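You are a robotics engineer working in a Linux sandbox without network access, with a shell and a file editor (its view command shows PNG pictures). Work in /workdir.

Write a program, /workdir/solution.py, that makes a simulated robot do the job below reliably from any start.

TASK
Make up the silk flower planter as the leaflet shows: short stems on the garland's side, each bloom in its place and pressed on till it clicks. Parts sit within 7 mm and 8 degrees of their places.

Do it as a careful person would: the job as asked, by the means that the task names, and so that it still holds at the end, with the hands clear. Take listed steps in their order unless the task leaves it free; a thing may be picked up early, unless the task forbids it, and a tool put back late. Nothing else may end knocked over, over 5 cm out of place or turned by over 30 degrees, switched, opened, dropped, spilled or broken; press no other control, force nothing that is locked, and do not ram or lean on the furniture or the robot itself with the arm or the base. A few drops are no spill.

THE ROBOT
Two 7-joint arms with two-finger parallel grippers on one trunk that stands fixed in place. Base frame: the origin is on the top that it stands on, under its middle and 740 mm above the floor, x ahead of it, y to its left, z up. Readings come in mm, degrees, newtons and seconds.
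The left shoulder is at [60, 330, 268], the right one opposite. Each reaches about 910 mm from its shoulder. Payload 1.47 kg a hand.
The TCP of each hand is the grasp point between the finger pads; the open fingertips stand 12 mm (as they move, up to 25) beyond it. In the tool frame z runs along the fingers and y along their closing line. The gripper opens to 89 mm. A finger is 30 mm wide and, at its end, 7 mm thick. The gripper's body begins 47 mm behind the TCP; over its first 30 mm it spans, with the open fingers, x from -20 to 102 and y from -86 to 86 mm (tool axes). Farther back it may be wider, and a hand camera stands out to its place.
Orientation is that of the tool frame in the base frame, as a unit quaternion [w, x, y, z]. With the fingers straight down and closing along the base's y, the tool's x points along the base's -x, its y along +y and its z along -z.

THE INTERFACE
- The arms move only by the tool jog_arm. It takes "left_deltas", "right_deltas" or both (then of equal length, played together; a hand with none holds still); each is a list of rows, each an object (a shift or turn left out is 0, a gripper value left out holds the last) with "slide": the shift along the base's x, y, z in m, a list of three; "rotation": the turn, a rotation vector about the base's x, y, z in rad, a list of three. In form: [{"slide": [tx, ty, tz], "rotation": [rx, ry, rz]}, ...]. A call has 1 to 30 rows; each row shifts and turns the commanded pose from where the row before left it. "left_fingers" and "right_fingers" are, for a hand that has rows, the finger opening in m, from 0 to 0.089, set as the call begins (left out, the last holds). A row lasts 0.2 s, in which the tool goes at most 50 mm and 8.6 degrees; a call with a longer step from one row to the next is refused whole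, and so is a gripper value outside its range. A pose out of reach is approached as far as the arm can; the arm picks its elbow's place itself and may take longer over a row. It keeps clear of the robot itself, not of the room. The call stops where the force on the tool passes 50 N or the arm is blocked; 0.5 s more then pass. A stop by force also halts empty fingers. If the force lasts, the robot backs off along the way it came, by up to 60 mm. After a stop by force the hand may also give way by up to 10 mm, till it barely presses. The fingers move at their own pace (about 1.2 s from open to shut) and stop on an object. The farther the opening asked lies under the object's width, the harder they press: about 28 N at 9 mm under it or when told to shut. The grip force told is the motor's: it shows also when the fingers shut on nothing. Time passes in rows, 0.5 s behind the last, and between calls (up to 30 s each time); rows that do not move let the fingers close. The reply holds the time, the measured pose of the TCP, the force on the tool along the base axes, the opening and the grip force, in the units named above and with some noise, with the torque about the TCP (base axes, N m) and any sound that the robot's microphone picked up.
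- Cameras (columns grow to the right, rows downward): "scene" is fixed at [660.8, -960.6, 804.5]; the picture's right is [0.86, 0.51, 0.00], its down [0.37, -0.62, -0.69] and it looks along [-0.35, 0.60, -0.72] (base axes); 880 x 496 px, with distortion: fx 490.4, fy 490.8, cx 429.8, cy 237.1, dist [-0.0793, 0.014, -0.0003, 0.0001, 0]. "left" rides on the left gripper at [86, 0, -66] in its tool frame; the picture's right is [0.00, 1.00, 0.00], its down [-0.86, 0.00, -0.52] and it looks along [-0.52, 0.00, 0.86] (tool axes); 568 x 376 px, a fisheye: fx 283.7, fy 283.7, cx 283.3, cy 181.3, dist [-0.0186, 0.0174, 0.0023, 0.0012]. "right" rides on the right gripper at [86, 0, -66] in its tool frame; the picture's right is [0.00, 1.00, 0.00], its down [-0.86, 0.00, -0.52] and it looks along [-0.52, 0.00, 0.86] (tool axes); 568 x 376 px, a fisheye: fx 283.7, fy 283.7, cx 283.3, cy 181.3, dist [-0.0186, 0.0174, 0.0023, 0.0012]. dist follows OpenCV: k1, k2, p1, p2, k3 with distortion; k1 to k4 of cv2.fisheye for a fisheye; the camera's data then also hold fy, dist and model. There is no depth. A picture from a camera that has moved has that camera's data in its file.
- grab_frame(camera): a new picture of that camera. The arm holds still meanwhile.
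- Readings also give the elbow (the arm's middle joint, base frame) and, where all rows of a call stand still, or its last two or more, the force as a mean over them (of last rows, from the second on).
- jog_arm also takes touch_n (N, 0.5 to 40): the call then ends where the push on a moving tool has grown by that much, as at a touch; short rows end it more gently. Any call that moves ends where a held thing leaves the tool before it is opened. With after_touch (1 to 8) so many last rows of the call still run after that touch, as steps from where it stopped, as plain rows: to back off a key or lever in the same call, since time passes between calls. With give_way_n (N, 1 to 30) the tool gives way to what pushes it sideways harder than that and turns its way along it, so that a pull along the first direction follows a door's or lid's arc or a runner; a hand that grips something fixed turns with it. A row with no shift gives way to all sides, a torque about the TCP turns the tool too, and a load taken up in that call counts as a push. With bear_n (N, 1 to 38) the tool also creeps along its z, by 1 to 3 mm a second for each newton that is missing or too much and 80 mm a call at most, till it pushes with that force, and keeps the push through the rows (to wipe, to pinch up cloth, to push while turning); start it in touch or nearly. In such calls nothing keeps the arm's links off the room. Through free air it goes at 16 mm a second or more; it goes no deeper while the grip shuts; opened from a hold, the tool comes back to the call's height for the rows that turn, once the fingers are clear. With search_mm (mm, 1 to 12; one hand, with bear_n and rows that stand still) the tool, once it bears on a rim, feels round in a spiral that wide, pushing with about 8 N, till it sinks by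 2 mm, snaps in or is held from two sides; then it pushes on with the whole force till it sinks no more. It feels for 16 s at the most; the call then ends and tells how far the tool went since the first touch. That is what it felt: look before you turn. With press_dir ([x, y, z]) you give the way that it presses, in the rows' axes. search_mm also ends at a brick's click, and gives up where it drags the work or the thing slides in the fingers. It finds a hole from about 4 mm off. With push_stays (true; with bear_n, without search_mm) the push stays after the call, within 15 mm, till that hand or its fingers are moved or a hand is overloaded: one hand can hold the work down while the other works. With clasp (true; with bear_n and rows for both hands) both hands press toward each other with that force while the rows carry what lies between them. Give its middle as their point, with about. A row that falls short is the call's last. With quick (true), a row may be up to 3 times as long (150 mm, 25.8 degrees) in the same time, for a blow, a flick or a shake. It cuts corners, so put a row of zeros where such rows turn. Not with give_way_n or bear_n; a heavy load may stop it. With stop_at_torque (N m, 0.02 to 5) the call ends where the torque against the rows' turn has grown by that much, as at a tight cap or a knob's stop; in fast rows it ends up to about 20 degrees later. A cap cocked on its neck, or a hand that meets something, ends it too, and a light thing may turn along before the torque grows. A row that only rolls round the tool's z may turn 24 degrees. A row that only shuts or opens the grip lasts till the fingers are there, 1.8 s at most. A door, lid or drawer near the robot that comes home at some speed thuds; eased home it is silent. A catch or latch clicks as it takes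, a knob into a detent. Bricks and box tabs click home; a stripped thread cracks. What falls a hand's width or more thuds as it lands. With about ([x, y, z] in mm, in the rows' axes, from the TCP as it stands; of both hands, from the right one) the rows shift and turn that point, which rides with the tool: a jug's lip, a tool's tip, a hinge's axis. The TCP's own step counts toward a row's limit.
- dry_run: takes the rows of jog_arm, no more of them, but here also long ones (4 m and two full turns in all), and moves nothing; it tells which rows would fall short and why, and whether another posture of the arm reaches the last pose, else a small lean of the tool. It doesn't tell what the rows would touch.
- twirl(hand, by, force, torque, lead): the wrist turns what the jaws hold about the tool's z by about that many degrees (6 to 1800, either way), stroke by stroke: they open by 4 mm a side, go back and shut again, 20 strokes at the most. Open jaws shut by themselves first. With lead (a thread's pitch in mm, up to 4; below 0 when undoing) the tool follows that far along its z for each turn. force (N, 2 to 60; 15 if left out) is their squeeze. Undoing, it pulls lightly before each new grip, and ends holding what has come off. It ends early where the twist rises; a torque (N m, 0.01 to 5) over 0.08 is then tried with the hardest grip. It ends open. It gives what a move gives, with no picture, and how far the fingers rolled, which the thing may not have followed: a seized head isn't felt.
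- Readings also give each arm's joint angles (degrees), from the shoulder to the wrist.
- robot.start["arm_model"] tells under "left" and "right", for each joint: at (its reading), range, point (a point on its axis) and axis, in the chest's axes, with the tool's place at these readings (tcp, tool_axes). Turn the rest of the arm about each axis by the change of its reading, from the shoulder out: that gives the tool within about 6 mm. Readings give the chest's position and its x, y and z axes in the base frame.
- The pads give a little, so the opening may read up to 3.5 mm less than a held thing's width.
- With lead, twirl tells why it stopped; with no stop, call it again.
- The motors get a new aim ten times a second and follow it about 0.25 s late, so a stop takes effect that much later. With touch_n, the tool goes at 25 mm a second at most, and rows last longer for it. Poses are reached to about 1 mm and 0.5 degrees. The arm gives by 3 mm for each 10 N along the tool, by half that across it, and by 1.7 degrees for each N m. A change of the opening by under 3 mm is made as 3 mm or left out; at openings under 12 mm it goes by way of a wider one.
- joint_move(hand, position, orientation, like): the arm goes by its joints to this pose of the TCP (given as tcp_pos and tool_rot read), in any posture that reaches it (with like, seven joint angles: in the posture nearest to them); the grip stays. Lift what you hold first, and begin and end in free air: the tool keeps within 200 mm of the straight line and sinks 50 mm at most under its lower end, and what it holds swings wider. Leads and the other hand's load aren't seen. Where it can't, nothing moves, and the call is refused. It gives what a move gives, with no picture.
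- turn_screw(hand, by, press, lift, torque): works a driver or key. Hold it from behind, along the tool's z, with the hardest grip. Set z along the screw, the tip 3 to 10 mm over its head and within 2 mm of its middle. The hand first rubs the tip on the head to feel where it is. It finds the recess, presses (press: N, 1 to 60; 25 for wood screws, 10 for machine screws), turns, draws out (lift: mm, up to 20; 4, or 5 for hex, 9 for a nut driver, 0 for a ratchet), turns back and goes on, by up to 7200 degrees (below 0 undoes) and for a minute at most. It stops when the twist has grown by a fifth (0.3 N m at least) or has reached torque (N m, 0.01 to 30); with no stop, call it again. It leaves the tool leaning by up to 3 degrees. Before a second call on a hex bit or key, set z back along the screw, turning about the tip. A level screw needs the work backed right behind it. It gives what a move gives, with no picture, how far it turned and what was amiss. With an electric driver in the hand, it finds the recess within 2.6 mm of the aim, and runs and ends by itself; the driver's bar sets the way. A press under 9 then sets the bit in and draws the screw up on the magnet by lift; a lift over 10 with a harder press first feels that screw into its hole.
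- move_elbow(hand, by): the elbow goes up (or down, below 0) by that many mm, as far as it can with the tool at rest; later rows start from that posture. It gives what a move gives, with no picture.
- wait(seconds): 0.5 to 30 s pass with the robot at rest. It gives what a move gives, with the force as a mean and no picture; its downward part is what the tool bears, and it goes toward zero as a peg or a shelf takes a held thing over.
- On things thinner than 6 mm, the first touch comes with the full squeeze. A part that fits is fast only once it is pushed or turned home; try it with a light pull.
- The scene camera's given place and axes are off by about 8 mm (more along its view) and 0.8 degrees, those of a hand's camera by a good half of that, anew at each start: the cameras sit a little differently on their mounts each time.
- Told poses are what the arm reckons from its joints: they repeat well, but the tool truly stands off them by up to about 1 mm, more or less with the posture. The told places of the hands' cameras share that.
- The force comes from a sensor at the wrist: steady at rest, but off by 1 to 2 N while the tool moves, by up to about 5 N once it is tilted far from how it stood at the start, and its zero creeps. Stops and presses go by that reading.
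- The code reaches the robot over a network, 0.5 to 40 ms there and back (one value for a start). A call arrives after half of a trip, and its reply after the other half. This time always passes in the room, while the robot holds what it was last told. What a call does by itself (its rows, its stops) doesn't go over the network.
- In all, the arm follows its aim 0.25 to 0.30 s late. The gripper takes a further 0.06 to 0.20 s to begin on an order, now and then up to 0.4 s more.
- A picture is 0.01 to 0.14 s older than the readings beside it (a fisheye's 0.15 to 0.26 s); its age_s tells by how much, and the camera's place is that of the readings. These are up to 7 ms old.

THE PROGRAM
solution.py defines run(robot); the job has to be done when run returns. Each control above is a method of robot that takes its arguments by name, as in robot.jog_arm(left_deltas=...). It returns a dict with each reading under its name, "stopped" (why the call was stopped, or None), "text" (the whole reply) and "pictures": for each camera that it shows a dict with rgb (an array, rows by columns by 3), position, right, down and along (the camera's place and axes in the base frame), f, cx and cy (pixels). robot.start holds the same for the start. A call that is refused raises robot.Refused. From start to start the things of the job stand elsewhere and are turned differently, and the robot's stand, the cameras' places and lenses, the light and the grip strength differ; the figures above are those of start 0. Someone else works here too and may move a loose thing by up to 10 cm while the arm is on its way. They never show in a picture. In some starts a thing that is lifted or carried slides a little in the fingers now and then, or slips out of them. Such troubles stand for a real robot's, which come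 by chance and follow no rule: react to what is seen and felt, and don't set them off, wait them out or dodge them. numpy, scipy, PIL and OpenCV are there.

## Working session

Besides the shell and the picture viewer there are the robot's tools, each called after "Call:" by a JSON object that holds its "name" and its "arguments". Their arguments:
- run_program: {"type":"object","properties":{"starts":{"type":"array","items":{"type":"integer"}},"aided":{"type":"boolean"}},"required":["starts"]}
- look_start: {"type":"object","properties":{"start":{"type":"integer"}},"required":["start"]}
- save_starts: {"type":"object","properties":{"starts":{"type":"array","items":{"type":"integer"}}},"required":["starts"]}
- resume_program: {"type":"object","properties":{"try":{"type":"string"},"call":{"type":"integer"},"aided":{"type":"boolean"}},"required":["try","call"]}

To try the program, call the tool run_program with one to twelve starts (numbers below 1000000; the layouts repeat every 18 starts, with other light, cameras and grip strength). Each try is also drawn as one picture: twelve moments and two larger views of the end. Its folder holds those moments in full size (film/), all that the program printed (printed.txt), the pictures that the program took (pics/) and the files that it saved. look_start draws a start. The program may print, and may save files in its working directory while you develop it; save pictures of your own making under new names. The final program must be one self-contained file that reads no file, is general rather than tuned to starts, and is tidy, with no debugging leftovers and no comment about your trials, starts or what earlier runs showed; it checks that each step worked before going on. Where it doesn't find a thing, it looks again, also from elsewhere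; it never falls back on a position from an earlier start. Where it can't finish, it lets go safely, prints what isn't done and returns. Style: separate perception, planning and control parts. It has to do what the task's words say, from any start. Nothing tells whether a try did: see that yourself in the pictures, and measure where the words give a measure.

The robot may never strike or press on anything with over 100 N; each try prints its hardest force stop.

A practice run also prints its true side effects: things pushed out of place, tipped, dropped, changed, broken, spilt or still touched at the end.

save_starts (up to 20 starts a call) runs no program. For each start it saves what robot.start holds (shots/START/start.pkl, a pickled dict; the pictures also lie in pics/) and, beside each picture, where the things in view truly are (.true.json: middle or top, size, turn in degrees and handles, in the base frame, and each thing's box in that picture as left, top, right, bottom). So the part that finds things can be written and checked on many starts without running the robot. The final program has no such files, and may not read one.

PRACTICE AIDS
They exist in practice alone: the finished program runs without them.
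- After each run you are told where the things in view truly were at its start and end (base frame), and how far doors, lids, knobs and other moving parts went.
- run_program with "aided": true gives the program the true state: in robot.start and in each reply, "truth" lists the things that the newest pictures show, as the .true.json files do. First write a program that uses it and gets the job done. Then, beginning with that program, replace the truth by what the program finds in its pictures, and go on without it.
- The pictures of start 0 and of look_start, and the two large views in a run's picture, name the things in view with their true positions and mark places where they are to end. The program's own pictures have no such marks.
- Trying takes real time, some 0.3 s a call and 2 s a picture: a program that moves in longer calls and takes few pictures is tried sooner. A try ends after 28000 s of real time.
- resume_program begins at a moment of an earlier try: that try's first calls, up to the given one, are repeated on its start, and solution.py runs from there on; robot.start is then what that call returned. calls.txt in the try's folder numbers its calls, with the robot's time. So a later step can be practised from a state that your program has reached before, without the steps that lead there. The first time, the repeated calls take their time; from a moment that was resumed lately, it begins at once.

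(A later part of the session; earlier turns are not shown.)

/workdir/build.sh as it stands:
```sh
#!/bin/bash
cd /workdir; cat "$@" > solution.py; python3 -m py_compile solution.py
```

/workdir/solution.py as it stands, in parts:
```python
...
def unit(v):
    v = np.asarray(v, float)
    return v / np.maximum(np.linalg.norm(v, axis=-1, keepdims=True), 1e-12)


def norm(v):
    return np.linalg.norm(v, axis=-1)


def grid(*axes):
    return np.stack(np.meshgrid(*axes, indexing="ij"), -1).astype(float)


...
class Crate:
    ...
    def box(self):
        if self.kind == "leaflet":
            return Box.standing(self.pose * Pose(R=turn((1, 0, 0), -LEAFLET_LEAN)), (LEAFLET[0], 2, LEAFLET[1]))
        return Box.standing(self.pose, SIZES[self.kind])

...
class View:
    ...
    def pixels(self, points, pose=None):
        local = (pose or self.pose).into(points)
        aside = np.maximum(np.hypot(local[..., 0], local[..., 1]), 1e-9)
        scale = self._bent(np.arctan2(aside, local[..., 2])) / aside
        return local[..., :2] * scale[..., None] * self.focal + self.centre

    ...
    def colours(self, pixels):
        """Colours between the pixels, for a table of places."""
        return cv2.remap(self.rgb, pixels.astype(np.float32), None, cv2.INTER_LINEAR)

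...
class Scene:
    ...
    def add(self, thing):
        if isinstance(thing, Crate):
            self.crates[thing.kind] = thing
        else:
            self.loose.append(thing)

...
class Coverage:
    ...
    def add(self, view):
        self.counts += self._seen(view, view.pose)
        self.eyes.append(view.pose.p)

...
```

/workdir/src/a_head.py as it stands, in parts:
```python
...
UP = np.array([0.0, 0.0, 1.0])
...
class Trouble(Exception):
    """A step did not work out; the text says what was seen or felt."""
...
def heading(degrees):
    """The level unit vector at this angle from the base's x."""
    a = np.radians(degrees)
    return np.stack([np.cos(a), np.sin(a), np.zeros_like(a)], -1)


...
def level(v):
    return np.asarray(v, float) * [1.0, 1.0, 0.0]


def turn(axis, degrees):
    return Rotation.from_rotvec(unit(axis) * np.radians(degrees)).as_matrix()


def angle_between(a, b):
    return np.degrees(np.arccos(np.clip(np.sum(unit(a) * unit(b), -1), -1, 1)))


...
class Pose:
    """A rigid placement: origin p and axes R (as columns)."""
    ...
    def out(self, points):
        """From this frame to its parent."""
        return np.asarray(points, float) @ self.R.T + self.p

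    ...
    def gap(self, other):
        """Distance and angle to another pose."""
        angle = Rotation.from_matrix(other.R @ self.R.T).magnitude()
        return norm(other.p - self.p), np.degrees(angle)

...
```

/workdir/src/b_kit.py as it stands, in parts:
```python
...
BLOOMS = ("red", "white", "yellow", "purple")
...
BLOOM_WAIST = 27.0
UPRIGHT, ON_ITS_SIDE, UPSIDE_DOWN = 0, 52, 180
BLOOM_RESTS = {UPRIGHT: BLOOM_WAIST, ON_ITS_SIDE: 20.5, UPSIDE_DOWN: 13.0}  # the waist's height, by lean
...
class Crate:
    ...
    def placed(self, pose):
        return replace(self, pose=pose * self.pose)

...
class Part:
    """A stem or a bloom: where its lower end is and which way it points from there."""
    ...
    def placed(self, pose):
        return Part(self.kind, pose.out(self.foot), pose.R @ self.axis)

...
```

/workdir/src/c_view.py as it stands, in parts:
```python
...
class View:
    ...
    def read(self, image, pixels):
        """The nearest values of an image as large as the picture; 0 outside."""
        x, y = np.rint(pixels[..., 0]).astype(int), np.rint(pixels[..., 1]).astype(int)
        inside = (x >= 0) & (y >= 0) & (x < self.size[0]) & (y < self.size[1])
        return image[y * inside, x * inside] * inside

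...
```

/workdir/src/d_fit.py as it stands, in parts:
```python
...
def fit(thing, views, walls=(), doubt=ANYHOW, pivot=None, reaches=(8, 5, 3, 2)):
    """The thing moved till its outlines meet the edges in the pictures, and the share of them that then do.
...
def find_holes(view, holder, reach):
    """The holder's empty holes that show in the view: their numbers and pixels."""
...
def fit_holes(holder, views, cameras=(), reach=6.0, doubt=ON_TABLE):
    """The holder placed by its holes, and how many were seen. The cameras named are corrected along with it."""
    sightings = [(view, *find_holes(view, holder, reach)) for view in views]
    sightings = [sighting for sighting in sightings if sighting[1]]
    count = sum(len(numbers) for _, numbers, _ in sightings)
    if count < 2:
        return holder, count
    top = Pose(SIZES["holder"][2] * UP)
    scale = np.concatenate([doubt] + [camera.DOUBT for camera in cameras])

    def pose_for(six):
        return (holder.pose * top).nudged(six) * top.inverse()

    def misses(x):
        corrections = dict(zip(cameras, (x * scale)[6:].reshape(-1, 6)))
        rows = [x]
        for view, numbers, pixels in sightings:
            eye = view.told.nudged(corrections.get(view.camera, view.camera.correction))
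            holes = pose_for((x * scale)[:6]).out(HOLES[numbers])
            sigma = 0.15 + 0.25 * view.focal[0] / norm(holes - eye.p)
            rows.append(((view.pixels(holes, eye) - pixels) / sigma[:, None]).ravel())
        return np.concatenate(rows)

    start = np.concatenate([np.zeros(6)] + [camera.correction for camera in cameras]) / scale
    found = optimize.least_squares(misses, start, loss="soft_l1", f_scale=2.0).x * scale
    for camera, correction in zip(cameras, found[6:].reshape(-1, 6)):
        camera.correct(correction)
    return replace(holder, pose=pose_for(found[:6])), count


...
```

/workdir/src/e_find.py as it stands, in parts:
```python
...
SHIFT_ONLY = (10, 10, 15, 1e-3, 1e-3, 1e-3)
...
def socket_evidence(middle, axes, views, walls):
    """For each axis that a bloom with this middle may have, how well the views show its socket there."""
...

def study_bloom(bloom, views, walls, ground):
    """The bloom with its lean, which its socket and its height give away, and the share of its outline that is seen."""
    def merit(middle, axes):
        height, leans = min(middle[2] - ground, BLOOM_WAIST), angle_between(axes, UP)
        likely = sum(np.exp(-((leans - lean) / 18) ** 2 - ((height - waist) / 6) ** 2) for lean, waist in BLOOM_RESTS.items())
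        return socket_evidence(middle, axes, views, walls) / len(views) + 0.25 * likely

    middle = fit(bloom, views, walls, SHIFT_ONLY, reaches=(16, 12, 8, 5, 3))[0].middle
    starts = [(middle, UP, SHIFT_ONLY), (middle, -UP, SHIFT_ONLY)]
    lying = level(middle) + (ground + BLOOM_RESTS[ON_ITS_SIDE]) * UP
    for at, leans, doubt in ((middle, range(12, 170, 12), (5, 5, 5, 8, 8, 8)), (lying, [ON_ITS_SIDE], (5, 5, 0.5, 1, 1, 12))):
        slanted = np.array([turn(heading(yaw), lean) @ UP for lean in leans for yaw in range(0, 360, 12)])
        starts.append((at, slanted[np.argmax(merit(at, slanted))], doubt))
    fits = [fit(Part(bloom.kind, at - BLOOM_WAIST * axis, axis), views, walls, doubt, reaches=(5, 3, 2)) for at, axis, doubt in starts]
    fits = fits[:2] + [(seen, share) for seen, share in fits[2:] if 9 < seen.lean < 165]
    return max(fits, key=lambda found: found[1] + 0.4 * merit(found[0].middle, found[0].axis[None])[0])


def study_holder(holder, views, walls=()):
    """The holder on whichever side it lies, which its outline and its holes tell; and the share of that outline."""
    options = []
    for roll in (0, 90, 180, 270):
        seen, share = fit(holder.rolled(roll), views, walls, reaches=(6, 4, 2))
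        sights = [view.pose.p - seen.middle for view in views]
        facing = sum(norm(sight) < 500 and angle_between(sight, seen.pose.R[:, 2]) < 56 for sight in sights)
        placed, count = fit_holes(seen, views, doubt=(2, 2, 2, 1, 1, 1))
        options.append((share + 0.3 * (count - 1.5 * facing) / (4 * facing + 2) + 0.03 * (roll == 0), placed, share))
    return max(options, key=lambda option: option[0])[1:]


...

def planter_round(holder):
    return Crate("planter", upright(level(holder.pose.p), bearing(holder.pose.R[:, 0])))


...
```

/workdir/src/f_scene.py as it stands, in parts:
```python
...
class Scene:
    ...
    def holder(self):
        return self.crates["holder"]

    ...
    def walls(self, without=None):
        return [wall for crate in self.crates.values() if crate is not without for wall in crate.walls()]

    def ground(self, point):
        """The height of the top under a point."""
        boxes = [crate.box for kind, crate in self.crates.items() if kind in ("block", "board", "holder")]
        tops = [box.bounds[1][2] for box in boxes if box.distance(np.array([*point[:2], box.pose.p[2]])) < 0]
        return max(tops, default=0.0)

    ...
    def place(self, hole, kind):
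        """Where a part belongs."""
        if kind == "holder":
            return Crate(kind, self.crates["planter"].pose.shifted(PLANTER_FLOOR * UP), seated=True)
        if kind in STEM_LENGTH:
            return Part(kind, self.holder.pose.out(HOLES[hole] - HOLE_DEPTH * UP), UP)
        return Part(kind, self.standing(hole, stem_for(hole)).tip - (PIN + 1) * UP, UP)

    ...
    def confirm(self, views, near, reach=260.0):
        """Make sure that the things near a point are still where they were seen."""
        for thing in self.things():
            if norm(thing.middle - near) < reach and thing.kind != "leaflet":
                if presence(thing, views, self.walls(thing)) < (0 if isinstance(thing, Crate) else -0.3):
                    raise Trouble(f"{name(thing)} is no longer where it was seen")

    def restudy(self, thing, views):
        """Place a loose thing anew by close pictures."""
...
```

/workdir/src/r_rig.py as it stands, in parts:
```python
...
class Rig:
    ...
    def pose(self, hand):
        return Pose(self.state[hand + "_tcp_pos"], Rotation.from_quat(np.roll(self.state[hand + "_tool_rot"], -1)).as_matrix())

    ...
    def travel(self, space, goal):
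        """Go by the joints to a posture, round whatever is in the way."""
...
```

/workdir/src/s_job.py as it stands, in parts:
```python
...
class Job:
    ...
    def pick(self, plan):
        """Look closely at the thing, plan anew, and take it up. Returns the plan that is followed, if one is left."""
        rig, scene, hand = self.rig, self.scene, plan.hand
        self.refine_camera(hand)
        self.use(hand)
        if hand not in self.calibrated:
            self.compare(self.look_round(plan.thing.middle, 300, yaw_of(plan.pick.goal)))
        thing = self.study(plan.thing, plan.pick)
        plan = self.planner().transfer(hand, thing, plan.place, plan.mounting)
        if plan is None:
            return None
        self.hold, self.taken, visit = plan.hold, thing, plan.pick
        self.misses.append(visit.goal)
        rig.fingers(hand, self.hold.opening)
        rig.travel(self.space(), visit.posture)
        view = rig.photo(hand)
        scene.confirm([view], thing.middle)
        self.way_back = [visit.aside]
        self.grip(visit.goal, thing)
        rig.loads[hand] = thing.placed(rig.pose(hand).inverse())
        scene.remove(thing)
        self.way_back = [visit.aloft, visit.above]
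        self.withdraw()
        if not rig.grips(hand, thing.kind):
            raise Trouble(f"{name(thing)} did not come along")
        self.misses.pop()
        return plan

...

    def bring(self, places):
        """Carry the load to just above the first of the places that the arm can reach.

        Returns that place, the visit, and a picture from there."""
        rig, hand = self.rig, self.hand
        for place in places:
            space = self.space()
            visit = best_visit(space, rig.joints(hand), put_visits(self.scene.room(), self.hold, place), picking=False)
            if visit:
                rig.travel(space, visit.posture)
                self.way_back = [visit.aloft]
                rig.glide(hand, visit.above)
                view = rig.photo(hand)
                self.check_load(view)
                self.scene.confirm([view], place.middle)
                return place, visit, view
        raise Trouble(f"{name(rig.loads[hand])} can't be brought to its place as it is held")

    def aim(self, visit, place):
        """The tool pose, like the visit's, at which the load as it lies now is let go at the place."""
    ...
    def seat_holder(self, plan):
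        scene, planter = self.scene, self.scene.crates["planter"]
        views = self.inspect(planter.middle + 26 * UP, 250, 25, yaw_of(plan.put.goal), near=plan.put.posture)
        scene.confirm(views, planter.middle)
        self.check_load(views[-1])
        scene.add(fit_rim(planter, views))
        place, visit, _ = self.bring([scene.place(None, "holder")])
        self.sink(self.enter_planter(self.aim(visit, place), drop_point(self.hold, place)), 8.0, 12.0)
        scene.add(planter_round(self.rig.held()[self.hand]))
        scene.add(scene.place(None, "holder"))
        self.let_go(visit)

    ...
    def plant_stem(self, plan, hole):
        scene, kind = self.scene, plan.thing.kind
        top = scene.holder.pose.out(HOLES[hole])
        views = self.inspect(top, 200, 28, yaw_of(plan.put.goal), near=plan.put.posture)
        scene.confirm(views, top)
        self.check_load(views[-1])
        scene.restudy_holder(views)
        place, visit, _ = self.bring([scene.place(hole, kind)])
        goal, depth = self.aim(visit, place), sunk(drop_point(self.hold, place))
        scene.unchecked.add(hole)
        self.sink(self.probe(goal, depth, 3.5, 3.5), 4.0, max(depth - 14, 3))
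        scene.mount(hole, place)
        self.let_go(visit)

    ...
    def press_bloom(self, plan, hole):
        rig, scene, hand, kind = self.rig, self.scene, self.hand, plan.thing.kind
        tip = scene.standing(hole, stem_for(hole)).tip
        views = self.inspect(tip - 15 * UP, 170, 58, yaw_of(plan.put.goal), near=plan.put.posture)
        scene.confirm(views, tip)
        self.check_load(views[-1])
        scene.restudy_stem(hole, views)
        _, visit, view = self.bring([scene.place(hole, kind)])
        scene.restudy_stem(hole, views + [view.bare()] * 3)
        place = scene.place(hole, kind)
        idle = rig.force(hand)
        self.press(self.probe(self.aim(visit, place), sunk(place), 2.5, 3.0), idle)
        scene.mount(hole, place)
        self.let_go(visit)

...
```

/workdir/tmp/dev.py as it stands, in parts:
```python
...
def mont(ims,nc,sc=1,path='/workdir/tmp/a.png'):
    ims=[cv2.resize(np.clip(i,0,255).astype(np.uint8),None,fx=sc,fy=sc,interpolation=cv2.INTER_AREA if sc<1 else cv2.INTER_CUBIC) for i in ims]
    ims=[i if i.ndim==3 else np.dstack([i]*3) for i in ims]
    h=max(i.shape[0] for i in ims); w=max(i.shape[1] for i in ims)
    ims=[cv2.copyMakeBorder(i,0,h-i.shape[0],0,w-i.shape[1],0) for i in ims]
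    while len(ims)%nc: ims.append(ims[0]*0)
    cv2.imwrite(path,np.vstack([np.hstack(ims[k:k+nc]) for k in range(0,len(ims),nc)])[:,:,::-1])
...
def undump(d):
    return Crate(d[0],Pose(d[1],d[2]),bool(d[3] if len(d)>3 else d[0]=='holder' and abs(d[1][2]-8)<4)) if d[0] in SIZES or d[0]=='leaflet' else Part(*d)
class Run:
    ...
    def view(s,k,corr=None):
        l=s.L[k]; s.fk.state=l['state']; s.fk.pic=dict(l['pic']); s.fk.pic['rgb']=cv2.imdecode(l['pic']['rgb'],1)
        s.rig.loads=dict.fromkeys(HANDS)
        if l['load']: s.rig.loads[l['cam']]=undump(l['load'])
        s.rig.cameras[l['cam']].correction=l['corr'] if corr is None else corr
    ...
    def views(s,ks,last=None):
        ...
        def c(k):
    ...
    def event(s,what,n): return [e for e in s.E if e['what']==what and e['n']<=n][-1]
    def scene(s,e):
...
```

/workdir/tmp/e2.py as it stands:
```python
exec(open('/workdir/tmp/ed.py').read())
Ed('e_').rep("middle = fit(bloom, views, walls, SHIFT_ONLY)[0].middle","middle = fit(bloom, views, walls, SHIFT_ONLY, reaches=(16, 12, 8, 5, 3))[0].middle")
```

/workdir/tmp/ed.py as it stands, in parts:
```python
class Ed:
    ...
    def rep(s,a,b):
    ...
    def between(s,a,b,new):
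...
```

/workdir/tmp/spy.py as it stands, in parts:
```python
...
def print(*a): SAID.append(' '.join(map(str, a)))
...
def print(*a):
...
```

View /workdir/tmp/a.png

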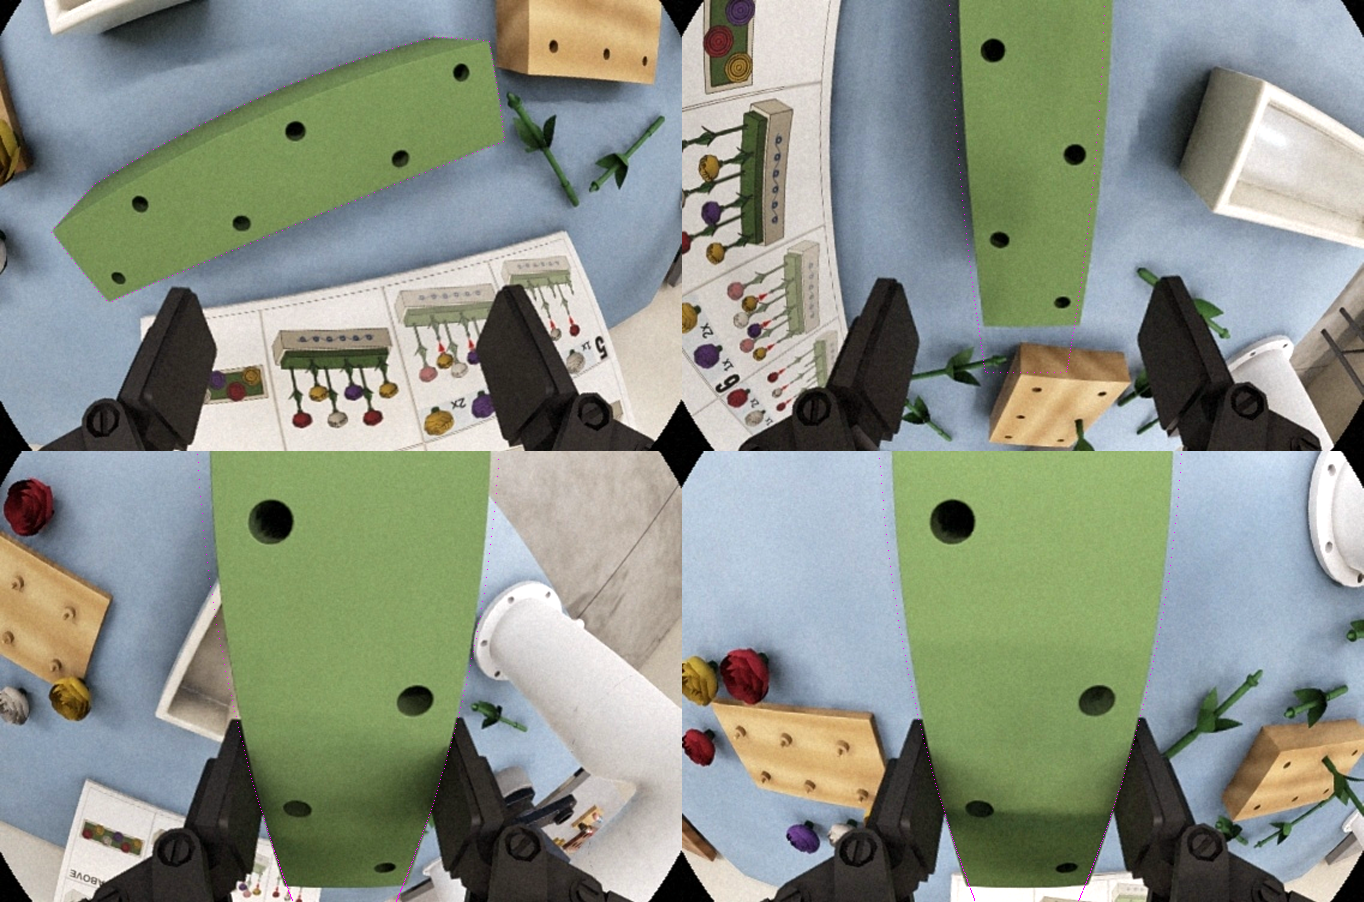

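```bash
cd /workdir && grep -n TROUBLE runs/032_start58/log.txt runs/032_start56/log.txt runs/032_start54/log.txt | cut -c1-200; n=$(grep -n "does not click" runs/032_start58/log.txt | head -1 | cut -d: -f1); sed -n "$((n-38)),$((n+6))p" runs/032_start58/log.txt | cut -c1-180; n=$(grep -n "can't be brought" runs/032_start56/log.txt | head -1 | cut -d: -f1); sed -n "$((n-9)),$((n+14))p" runs/032_start56/log.txt | cut -c1-180
```

```text
runs/032_start58/log.txt:150:[492  778s c 94] TROUBLE the white bloom does not click ['run', 'run', 'advance', 'press_bloom', 'press']
runs/032_start56/log.txt:210:[614  925s c 93] TROUBLE the yellow bloom can't be brought to its place as it is held ['run', 'run', 'advance', 'press_bloom', 'bring']
runs/032_start54/log.txt:18:[ 92  142s c 18] TROUBLE the holder sticks 14 mm above its place ['run', 'run', 'advance', 'seat_holder', 'sink']
runs/032_start54/log.txt:25:[187  294s c 49] TROUBLE the holder is not made out from close by ['pick', 'study', 'restudy']
runs/032_start54/log.txt:109:[492  768s c100] TROUBLE the holder's holes are not where they were seen ['run', 'advance', 'plant_stem', 'restudy_holder']
[437  714s c 92]    jog 1 [414.3 297.7 232. ] F [ 0.  -0.9  2.7] w 43.9 27.0  
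[438  714s c 92]    jog 1 [414.9 297.3 231.7] F [ 0.2 -0.9  5.2] w 43.9 27.2  
[439  715s c 92]    jog 1 [414.1 297.6 231.6] F [ 0.6 -0.9  7.9] w 43.9 27.3  
[440  716s c 92]    jog 1 [414.9 298.1 231.4] F [ 0.7 -1.  10.4] w 43.9 26.9  
[441  717s c 92]    jog 1 [414.8 298.  231.3] F [ 0.8 -1.  12.6] w 43.9 27.5  
[442  718s c 92]    jog 1 [414.6 296.9 231.3] F [ 0.7 -0.9 14.6] w 43.9 27.3  
[443  718s c 92]    jog 1 [414.2 298.  231.2] F [ 0.5 -1.1 16.7] w 43.9 27.0  
[444  719s c 92]    jog 1 [415.  297.9 230.5] F [ 0.8 -1.1 17. ] w 43.9 27.0  ['heard: snap']
[445  720s c 92]    jog 1 [415.2 297.8 230.9] F [ 0.7 -0.8  2.4] w 43.9 27.4  
[447  724s c 92] PLAN left white [ 90.9 -46.4  26.6] -> [344.7 237.6 220.9] mount True cost 0+15+6 open 62
[454  733s c 93] restudy white moved [ 1.7 -5.   5.4] 
[459  742s c 94]    jog 9 [ 95.6 -61.   40. ] F [-0.1 -0.8  0.5] w 61.6 0.1  
[460  743s c 94]    jog 1 [ 95.9 -60.9  40.1] F [ 0.1 -0.9  0.9] w 43.9 26.7  
[462  748s c 94] picked left white [ 92.6 -51.4  32. ] -> [344.7 237.6 220.9] mount True cost 0+3+6 open 62 w 43.9
[468  754s c 94] load dfoot [1.3 0.6 0.9] dang 1.2 | 
[468  754s c 94] stem 3 
[472  760s c 94] load dfoot [ 0.1  0.5 -0.1] dang 1.0 | 
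[472  760s c 94] stem 3 
[473  761s c 94]    jog 1 [354.4 235.7 245.3] F [ 0.  -0.8  1. ] w 43.2 25.8  
[474  762s c 94]    jog 9 [354.7 236.2 244.2] F [ 0.1 -0.4  1.7] w 43.2 26.1 stopped in row 4 (left hand): the force on the tool changed by as much 
[475  763s c 94]    jog 1 [354.4 236.2 245.1] F [-0.3 -0.5  1.1] w 43.2 25.7  
[476  764s c 94]    jog 1 [351.4 236.5 244.9] F [ 0.1 -0.2  1.1] w 43.2 25.8  
[477  766s c 94]    jog 9 [353.  236.2 235.2] F [ 0.3 -0.9  2.2] w 43.2 25.9 stopped in row 9 (left hand): the force on the tool changed by as much 
[478  767s c 94]    jog 1 [353.2 236.1 235.2] F [ 0.2 -0.8  3.8] w 43.2 25.6  
[479  768s c 94]    jog 1 [352.9 236.  235.1] F [ 0.2 -1.   5.9] w 43.2 25.6  
[480  769s c 94]    jog 1 [353.6 236.4 235. ] F [-0.2 -0.4  8.4] w 43.2 26.1  
[481  770s c 94]    jog 1 [353.9 236.1 235. ] F [-0.4 -0.5 10.2] w 43.2 26.3  
[482  770s c 94]    jog 1 [353.8 236.5 234.9] F [-0.5 -0.6 14.8] w 43.2 25.5  
[483  771s c 94]    jog 1 [353.1 236.1 234.8] F [-0.2 -0.7 16.9] w 43.2 25.8  
[484  772s c 94]    jog 1 [353.8 235.5 234.7] F [-0.8 -0.6 19.5] w 43.2 26.1  
[485  773s c 94]    jog 1 [352.9 236.1 234.6] F [-0.8 -0.8 21.8] w 43.2 26.6  
[486  774s c 94]    jog 1 [353.3 236.4 234.6] F [-0.9 -0.8 23.9] w 43.2 25.9  
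[487  774s c 94]    jog 1 [354.  235.7 234.4] F [-1.2 -1.2 26.3] w 43.2 26.5  
[488  775s c 94]    jog 1 [353.1 236.2 233.8] F [-1.3 -1.2 27.4] w 43.2 26.5  
[489  776s c 94]    jog 1 [350.1 236.6 225.3] F [-3.1 -1.3 12.4] w 42.8 25.9  
[490  777s c 94]    jog 1 [351.7 236.6 224.2] F [-3.1 -1.6 13.8] w 42.8 25.8  
[491  777s c 94]    jog 1 [352.  236.5 223.2] F [-4.4 -1.9 13.5] w 42.8 25.9  
[492  778s c 94]    jog 1 [353.1 235.4 221. ] F [-5.  -2.1 12.1] w 42.8 26.0  
[492  778s c 94] TROUBLE the white bloom does not click ['run', 'run', 'advance', 'press_bloom', 'press']
[493  779s c 94]    jog 1 [352.8 236.2 220. ] F [-1.4  0.1 -1. ] w 42.8 25.4  
[530  824s c108] stock 10 views; unseen ['white'] | holder[347,265,39] leaflet[525,32,132] planter[348,267,26] block[535,435,18] board[167,67,5] red[103,141,27] yellow[170,12,36] y
[535  846s c109] load dfoot [-0.2  0.2 -0.7] dang 0.6 | 
[536  849s c109]    jog 7 [ 140.  -146.3   37.6] F [ 0.1 -0.7  1. ] w 42.8 25.9 stopped in row 7 (left hand): the force on the tool changed by as much 
[538  854s c109] PLAN left white [ 134.4 -138.2   27. ] -> [345.5 239.2 221.5] mount True cost 0+2+7 open 62
[544  859s c110] restudy white moved [-1.  11.9 -2.8] 
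[585  876s c 79]    jog 1 [ 311.9 -288.9  175.3] F [-0.5  0.2 19.3] w 44.1 27.8  ['heard: snap']
[586  877s c 79]    jog 1 [ 311.  -288.5  176. ] F [0.5 0.  1.9] w 44.1 28.0  
[588  881s c 87] PLAN right yellow [ 375.7 -432.4   27. ] -> [ 273.8 -365.8  166.2] mount True cost 12+10+121 open 62
[597  899s c 88] restudy yellow moved [-0.7 -0.2 -0.9] 
[602  911s c 92]    jog 9 [ 390.  -432.9   35.5] F [0.2 0.  1.2] w 61.5 0.1  
[603  912s c 92]    jog 1 [ 390.  -432.9   35.5] F [ 0.2 -0.1  1.5] w 44.1 26.9  
[605  917s c 92] picked right yellow [ 375.  -432.6   26.1] -> [ 273.8 -365.8  166.2] mount True cost 12+2+121 open 62 w 44.1
[614  925s c 93] load dfoot [-0.6 -0.1 -0.6] dang 0.7 | 
[614  925s c 93] stem 4 
[614  925s c 93] TROUBLE the yellow bloom can't be brought to its place as it is held ['run', 'run', 'advance', 'press_bloom', 'bring']
[653  974s c102] stock 10 views; unseen ['yellow'] | holder[325,-326,39] leaflet[592,-104,132] planter[327,-326,26] block[202,-102,18] board[650,-456,5] long[376,-287,114] long[324
[658  991s c103] load dfoot [0.1 0.1 0.1] dang 1.3 | 
[661  999s c110] PLAN right yellow [ 420.2 -500.9   27. ] -> [ 273.8 -365.9  165.8] mount True cost 12+1+125 open 62
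[667 1011s c110] restudy yellow moved [-0.8 -0.5 -0.7] 
[672 1022s c114]    jog 9 [ 432.7 -509.2   36.6] F [0.  0.3 1.4] w 62.4 0.1  
[673 1024s c114]    jog 1 [ 432.8 -509.3   36.7] F [0.3 0.3 1.9] w 43.5 25.3  
[675 1029s c114] picked right yellow [ 419.5 -501.4   26.3] -> [ 273.8 -365.9  165.8] mount True cost 12+2+126 open 62 w 43.5
[684 1038s c115] load dfoot [-0.6 -0.4 -0.5] dang 1.0 | 
[684 1038s c115] stem 4 
[688 1044s c115] load dfoot [-0.2  0.9  0.3] dang 1.8 | 
[688 1044s c115] stem 4 
[689 1045s c115]    jog 1 [ 268.2 -350.7  188.5] F [0.4 0.6 1.6] w 43.5 24.8  
[690 1047s c115]    jog 9 [ 268.7 -349.8  178.7] F [0.4 0.6 1.7] w 43.5 25.8  
[691 1048s c115]    jog 1 [ 268.8 -349.8  177.8] F [0.4 0.7 2.4] w 43.5 24.6  
```

```bash
cd /workdir && cat tmp/ed.py tmp/t5.py && python3 tmp/t5.py 2>&1 | tail -30
```

```text
class Ed:
    def __init__(s,name):
        import glob; s.p=glob.glob('/workdir/src/'+name+'*.py')[0] if '/' not in name else '/workdir/'+name; s.s=open(s.p).read()
    def rep(s,a,b):
        assert s.s.count(a)==1,(s.s.count(a),a); s.s=s.s.replace(a,b); s.save(); return s
    def between(s,a,b,new):
        assert s.s.count(a)==1,(s.s.count(a),a); i=s.s.index(a); j=s.s.index(b,i+1) if b else len(s.s); s.s=s.s[:i]+new+s.s[j:]; s.save(); return s
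    def save(s): open(s.p,'w').write(s.s)
exec(open('/workdir/tmp/dev.py').read())
for name in ['030_start43']+['025_start%d'%s for s in range(36,48)]:
    R=Run(name); out=[]
    for e in R.E:
        if e['what']=='restudy' and e['thing'][0] in BLOOMS:
            sc=R.scene(e); t=undump(e['thing']); b,sh=study_bloom(t,R.views(e['views']),sc.walls(),sc.ground(t.middle)); out.append('%s:%.0f/%.0f'%(t.kind[0],b.lean,b.middle[2]-sc.ground(t.middle)))
        if e['what']=='stock' and name.endswith('43'):
            sc=R.scene(e)
            for t in sc.loose:
                if t.kind in BLOOMS and t.lean>5:
                    V=R.views(e['views']); b,sh=study_bloom(Part(t.kind,t.middle-28*UP,UP),V,sc.walls(),sc.ground(t.middle)); out.append('[was %.0f now %.0f %s %s]'%(t.lean,b.lean,b.middle.round(),b.axis.round(1)))
    print(name,' '.join(out),flush=True)
030_start43 [was 80 now 53 [ 68. 229.  21.] [-0.8 -0.   0.6]] r:0/27 [was 55 now 53 [ 68. 228.  21.] [-0.8 -0.   0.6]] w:52/20 w:58/19
025_start36 
025_start37 r:0/26 w:0/27 r:0/26 y:0/26 p:0/26 y:0/26
025_start38 r:0/25 w:0/26 r:0/26 y:0/26 p:0/25 y:0/25 y:0/28 y:62/21 y:62/22
025_start39 r:0/27 w:52/21 r:0/26 y:0/27 p:0/26 y:0/26
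025_start40 
025_start41 r:49/20 r:51/20 w:0/26 r:0/26 y:0/24 p:0/26 y:0/26
025_start42 r:0/28 r:0/27 w:0/27 r:52/21 r:52/21 y:0/27 p:0/27 y:0/26
025_start43 r:0/27 w:0/26 [was 50 now 53 [ 68. 228.  21.] [-0.8 -0.   0.6]] [was 57 now 56 [ 68. 228.  21.] [-0.8 -0.   0.6]] [was 60 now 53 [ 68. 228.  21.] [-0.8 -0.   0.6]] [was 55 now 53 [ 68. 228.  21.] [-0.8  0.   0.6]] [was 55 now 53 [ 68. 228.  21.] [-0.8 -0.   0.6]] [was 82 now 53 [ 68. 228.  21.] [-0.8 -0.   0.6]]
025_start44 r:0/27 w:56/21 w:55/20 r:0/26 y:0/27 p:0/27 y:0/26
025_start45 r:0/26 w:0/27 r:0/27 y:0/27 p:0/26 y:0/26
025_start46 r:0/28 w:0/28 r:0/27 r:180/13 r:52/21 r:52/21 y:0/27 p:0/28 y:0/26 y:0/26
025_start47 r:0/27 w:0/27 r:0/26 y:0/26 p:0/27 y:0/27
```

```bash
cd /workdir && cat > tmp/e1.py <<'EOF'
exec(open('/workdir/tmp/ed.py').read())
Ed('e_').between('def study_bloom(', 'def study_holder(', '''def study_bloom(bloom, views, walls, ground):
    """The bloom with its lean, which its socket and its height give away, and the share of its outline that is seen.

    It most likely rests on the ground, but may also lie on something else."""
    def merit(middle, axes):
        height, leans = min(middle[2] - ground, BLOOM_WAIST), angle_between(axes, UP)
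        likely = sum(np.exp(-((leans - lean) / 18) ** 2 - ((height - waist) / 6) ** 2) for lean, waist in BLOOM_RESTS.items())
        raised = np.clip((middle[2] - ground - BLOOM_WAIST) / 4, 0, 1)
        return socket_evidence(middle, axes, views, walls) / len(views) + 0.25 * likely * (1 - 0.5 * raised)

    middle = fit(bloom, views, walls, SHIFT_ONLY, reaches=(16, 12, 8, 5, 3))[0].middle
    standing, lying = (level(middle) + (ground + BLOOM_RESTS[lean]) * UP for lean in (UPRIGHT, ON_ITS_SIDE))
    standing, _ = fit(Part(bloom.kind, standing - BLOOM_WAIST * UP, UP), views, walls, (10, 10, 0.2, *SHIFT_ONLY[3:]), reaches=(12, 8))
    starts = [(standing.middle, UP, (10, 10, 0.5, *SHIFT_ONLY[3:])), (middle, UP, SHIFT_ONLY), (middle, -UP, SHIFT_ONLY)]
    for at, leans, doubt in ((middle, range(12, 170, 12), (5, 5, 5, 8, 8, 8)), (lying, [ON_ITS_SIDE], (5, 5, 0.5, 1, 1, 12))):
        slanted = np.array([turn(heading(yaw), lean) @ UP for lean in leans for yaw in range(0, 360, 12)])
        starts.append((at, slanted[np.argmax(merit(at, slanted))], doubt))
    fits = [fit(Part(bloom.kind, at - BLOOM_WAIST * axis, axis), views, walls, doubt, reaches=(5, 3, 2)) for at, axis, doubt in starts]
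    fits = fits[:3] + [(seen, share) for seen, share in fits[3:] if 9 < seen.lean < 165]
    return max(fits, key=lambda found: found[1] + 0.4 * merit(found[0].middle, found[0].axis[None])[0])


''')
Ed('e_').rep('''def planter_round(holder):''','''def pushed_along(holder, view):
    """Whether the holder's holes show farther along it than where they should."""
    counts = [len(find_holes(view, holder.placed(Pose(slide * holder.pose.R[:, 0])), 15)[0]) for slide in (0, -28, 28)]
    return max(counts) >= counts[0] + 2


def planter_round(holder):''')
Ed('d_').rep('''    if count < 2:
        return holder, count''','''    if not count:
        return holder, count''')
Ed('f_').rep('''        if count < 2:
            raise Trouble("the holder's holes''','''        if not count:
            raise Trouble("the holder's holes''')
Ed('s_').rep('''        scene.confirm([view], thing.middle)
        self.way_back = [visit.aside]''','''        scene.confirm([view], thing.middle)
        if thing.kind == "holder" and pushed_along(thing, view):
            raise Trouble("the holder has been moved along itself")
        self.way_back = [visit.aside]''')
s=Ed('s_')
s.rep('''    def bring(self, places):
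        """Carry the load to just above the first of the places that the arm can reach.

        Returns that place, the visit, and a picture from there."""''','''    def bring(self, places, planned=None):
        """Carry the load to just above the first of the places that the arm can reach. A visit that was planned
        will do if no better one is found and the load lies as it was meant to.

        Returns that place, the visit, and a picture from there."""''')
s.rep('''            if visit:
                rig.travel(space, visit.posture)
                self.way_back = [visit.aloft]''','''            if visit is None and planned and self.aim(planned, place).gap(planned.goal)[0] < 3:
                visit = planned
            if visit:
                rig.travel(space, visit.posture)
                self.way_back = [visit.aloft]''')
s.rep('self.bring([scene.place(None, "holder")])','self.bring([scene.place(None, "holder")], plan.put)')
s.rep('place, visit, _ = self.bring([scene.place(hole, kind)])','place, visit, _ = self.bring([scene.place(hole, kind)], plan.put)')
s.rep('_, visit, view = self.bring([scene.place(hole, kind)])','_, visit, view = self.bring([scene.place(hole, kind)], plan.put)')
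EOF
python3 tmp/e1.py && cat > tmp/t8.py <<'EOF'
exec(open('/workdir/tmp/dev.py').read())
for name in ['032_start%d'%s for s in range(48,60)]+['025_start%d'%s for s in range(36,48)]:
    R=Run(name); out=[]
    for k,l in enumerate(R.L):
        if l['tag']=='pick':
            e=R.event('restudy',l['n'])
            if e['thing'][0]=='holder':
                sc=R.scene(e); V=R.views(e['views']); t=undump(e['thing']); sc.crates['holder']=t
                try: h=sc.restudy(t,V)
                except Trouble as x: out.append(str(x)); continue
                v=R.view(k); out.append(str([len(find_holes(v, h.placed(Pose(s * h.pose.R[:, 0])), 15)[0]) for s in (0, -28, 28)])+str(pushed_along(h,v)))
    if name.startswith('032'):
      for e in R.E:
        if e['what']=='restudy' and e['thing'][0] in BLOOMS:
            sc=R.scene(e); t=undump(e['thing']); b,sh=study_bloom(t,R.views(e['views']),sc.walls(),sc.ground(t.middle)); out.append('%s:%.0f/%.1f'%(t.kind[0],b.lean,b.middle[2]-sc.ground(t.middle)))
    print(name,' '.join(out),flush=True)
EOF
python3 tmp/t8.py & python3 tmp/t5.py > tmp/t5.out; wait; cat tmp/t5.out
```

```text
032_start48 [5, 0, 0]False r:0/27.4 r:0/27.1 w:0/26.5 r:52/20.6 r:49/21.8 r:52/20.5 r:52/20.5 y:0/26.0 p:0/26.9 y:0/26.5
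032_start49 [5, 0, 0]False r:0/26.8 r:63/22.7 r:63/22.2 w:0/26.7 r:0/27.0 y:0/27.1 p:0/26.9 y:0/27.0
032_start50 [5, 0, 0]False r:0/26.8 w:0/26.8 r:0/26.7 y:0/25.9 p:0/26.9 y:0/26.6
032_start51 [5, 0, 0]False r:0/27.4 r:52/20.7 r:52/20.8 w:0/27.1 r:0/27.0 y:0/27.0 p:0/27.0 y:0/26.8
032_start52 [5, 0, 0]False [5, 0, 0]False r:0/27.1 w:0/26.9 r:0/26.9 y:0/26.8 p:0/27.1 y:0/26.8
032_start53 [5, 0, 0]False r:0/26.1 w:0/25.7 r:0/25.8 y:0/26.5 p:52/20.4 p:52/20.4 y:0/27.1
032_start54 [0, 4, 0]True [5, 0, 0]False r:0/26.3 w:0/27.0 r:0/27.1 y:0/26.8 p:0/26.6 y:0/26.6
032_start55 [5, 0, 0]False r:0/26.9 w:0/26.9 r:0/26.9 y:0/26.9 p:0/26.9 y:0/26.8
032_start56 [5, 0, 0]False r:0/25.9 w:0/26.9 r:0/26.1 y:0/25.7 p:0/26.3 y:0/25.7 y:0/26.7
032_start57 [5, 0, 0]False r:0/26.8 w:0/26.9 r:0/26.8 y:0/27.0 p:0/26.8 y:0/26.9
032_start58 [5, 0, 0]False r:0/27.0 w:0/27.2 w:25/24.4 w:48/22.0 r:0/26.9 y:0/27.0 p:0/27.0 y:0/26.4
032_start59 [5, 0, 0]False r:0/26.6 w:0/26.8 r:52/20.7 r:53/21.4 y:0/26.9 p:0/25.5 y:0/26.8
030_start43 [was 80 now 53 [ 68. 229.  21.] [-0.8 -0.   0.6]] r:0/27 [was 55 now 53 [ 68. 228.  21.] [-0.8 -0.   0.6]] w:52/20 w:58/19
025_start36 
025_start37 r:0/26 w:0/27 r:0/26 y:0/27 p:0/26 y:0/27
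025_start38 r:0/25 w:0/27 r:0/26 y:0/26 p:0/26 y:0/25 y:0/27 y:62/21 y:62/22
025_start39 r:0/27 w:52/21 r:0/26 y:0/27 p:0/27 y:0/27
025_start40 
025_start41 r:49/20 r:51/20 w:0/26 r:0/26 y:0/27 p:0/26 y:0/27
025_start42 r:0/28 r:0/27 w:0/27 r:52/21 r:52/21 y:0/27 p:0/27 y:0/27
025_start43 r:0/27 w:0/26 [was 50 now 53 [ 68. 228.  21.] [-0.8 -0.   0.6]] [was 57 now 56 [ 68. 228.  21.] [-0.8 -0.   0.6]] [was 60 now 53 [ 68. 228.  21.] [-0.8 -0.   0.6]] [was 55 now 53 [ 68. 228.  21.] [-0.8  0.   0.6]] [was 55 now 53 [ 68. 228.  21.] [-0.8 -0.   0.6]] [was 82 now 53 [ 68. 228.  21.] [-0.8 -0.   0.6]]
025_start44 r:0/27 w:56/21 w:55/20 r:0/27 y:0/27 p:0/27 y:0/26
025_start45 r:0/27 w:0/27 r:0/27 y:0/27 p:0/26 y:0/27
025_start46 r:0/27 w:0/27 r:0/27 r:180/13 r:52/21 r:52/21 y:0/27 p:0/28 y:0/26 y:0/26
025_start47 r:0/27 w:0/27 r:0/27 y:0/27 p:0/27 y:0/27Traceback (most recent call last):
  File "/workdir/tmp/t8.py", line 6, in <module>
    e=R.event('restudy',l['n'])
  File "<string>", line 86, in event
IndexError: list index out of range
```

```bash
cd /workdir && cat > tmp/t9.py <<'EOF'
exec(open('/workdir/tmp/dev.py').read())
ims=[]
for s in (48,49,51,53,54,57,58,59,55):
    R=Run('032_start%d'%s); e=[x for x in R.E if x['what']=='stock'][0]; sc=R.scene(e); L=sc.crates['leaflet']; P=L.box.pose
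    pts=P.out(grid(np.arange(140,-150,-1.0),np.arange(-210,210,1.0),[0])[:,:,0][...,[1,2,0]])
    best=(0,None)
    for k,l in enumerate(R.L):
        if l['cam']=='scene' or l['load']: continue
        if k>45: break
        v=R.view(k); low=pts[150:,::1]; px=v.pixels(pts); vis=v.read(~v.hidden,px)[120:].mean(); sight=v.pose.p-P.p
        w=vis**4*abs(unit(sight)@P.R[:,1])/norm(sight)
        if w>best[0]: best=(w,v.colours(px))
    im=best[1]; ims.append(im*(230/np.percentile(im,90)))
mont(ims,3,1.15)
EOF
python3 tmp/t9.py
./build.sh src/*.py; python3 - <<'EOF'
import ast,re
src=open('/workdir/solution.py').read(); t=ast.parse(src)
names=set()
for n in ast.walk(t):
    if isinstance(n,(ast.FunctionDef,ast.ClassDef)): names.add(n.name)
for n in t.body:
    if isinstance(n,ast.Assign):
        for x in ast.walk(n):
            if isinstance(x,ast.Name) and isinstance(x.ctx,ast.Store): names.add(x.id)
    if isinstance(n,(ast.Import,ast.ImportFrom)):
        for a in n.names: names.add(a.asname or a.name)
for n in ast.walk(t):
    if isinstance(n,ast.Attribute) and isinstance(n.ctx,ast.Store): names.add(n.attr)
print([n for n in sorted(names) if len(re.findall(r'\b'+n+r'\b',src))<2])
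for f in ast.walk(t):
    if isinstance(f,ast.FunctionDef):
        st={x.id for x in ast.walk(f) if isinstance(x,ast.Name) and isinstance(x.ctx,ast.Store)}|{a.arg for a in f.args.args}
        ld={x.id for x in ast.walk(f) if isinstance(x,ast.Name) and isinstance(x.ctx,ast.Load)}
        u=st-ld-{'_','self'}
        if u: print(f.name,u)
L=[len(l) for l in src.splitlines()]; print(len(L),max(L),sum(l>120 for l in L),sum(l>130 for l in L))
EOF
```

```text
['__mul__']
2865 141 68 19
```

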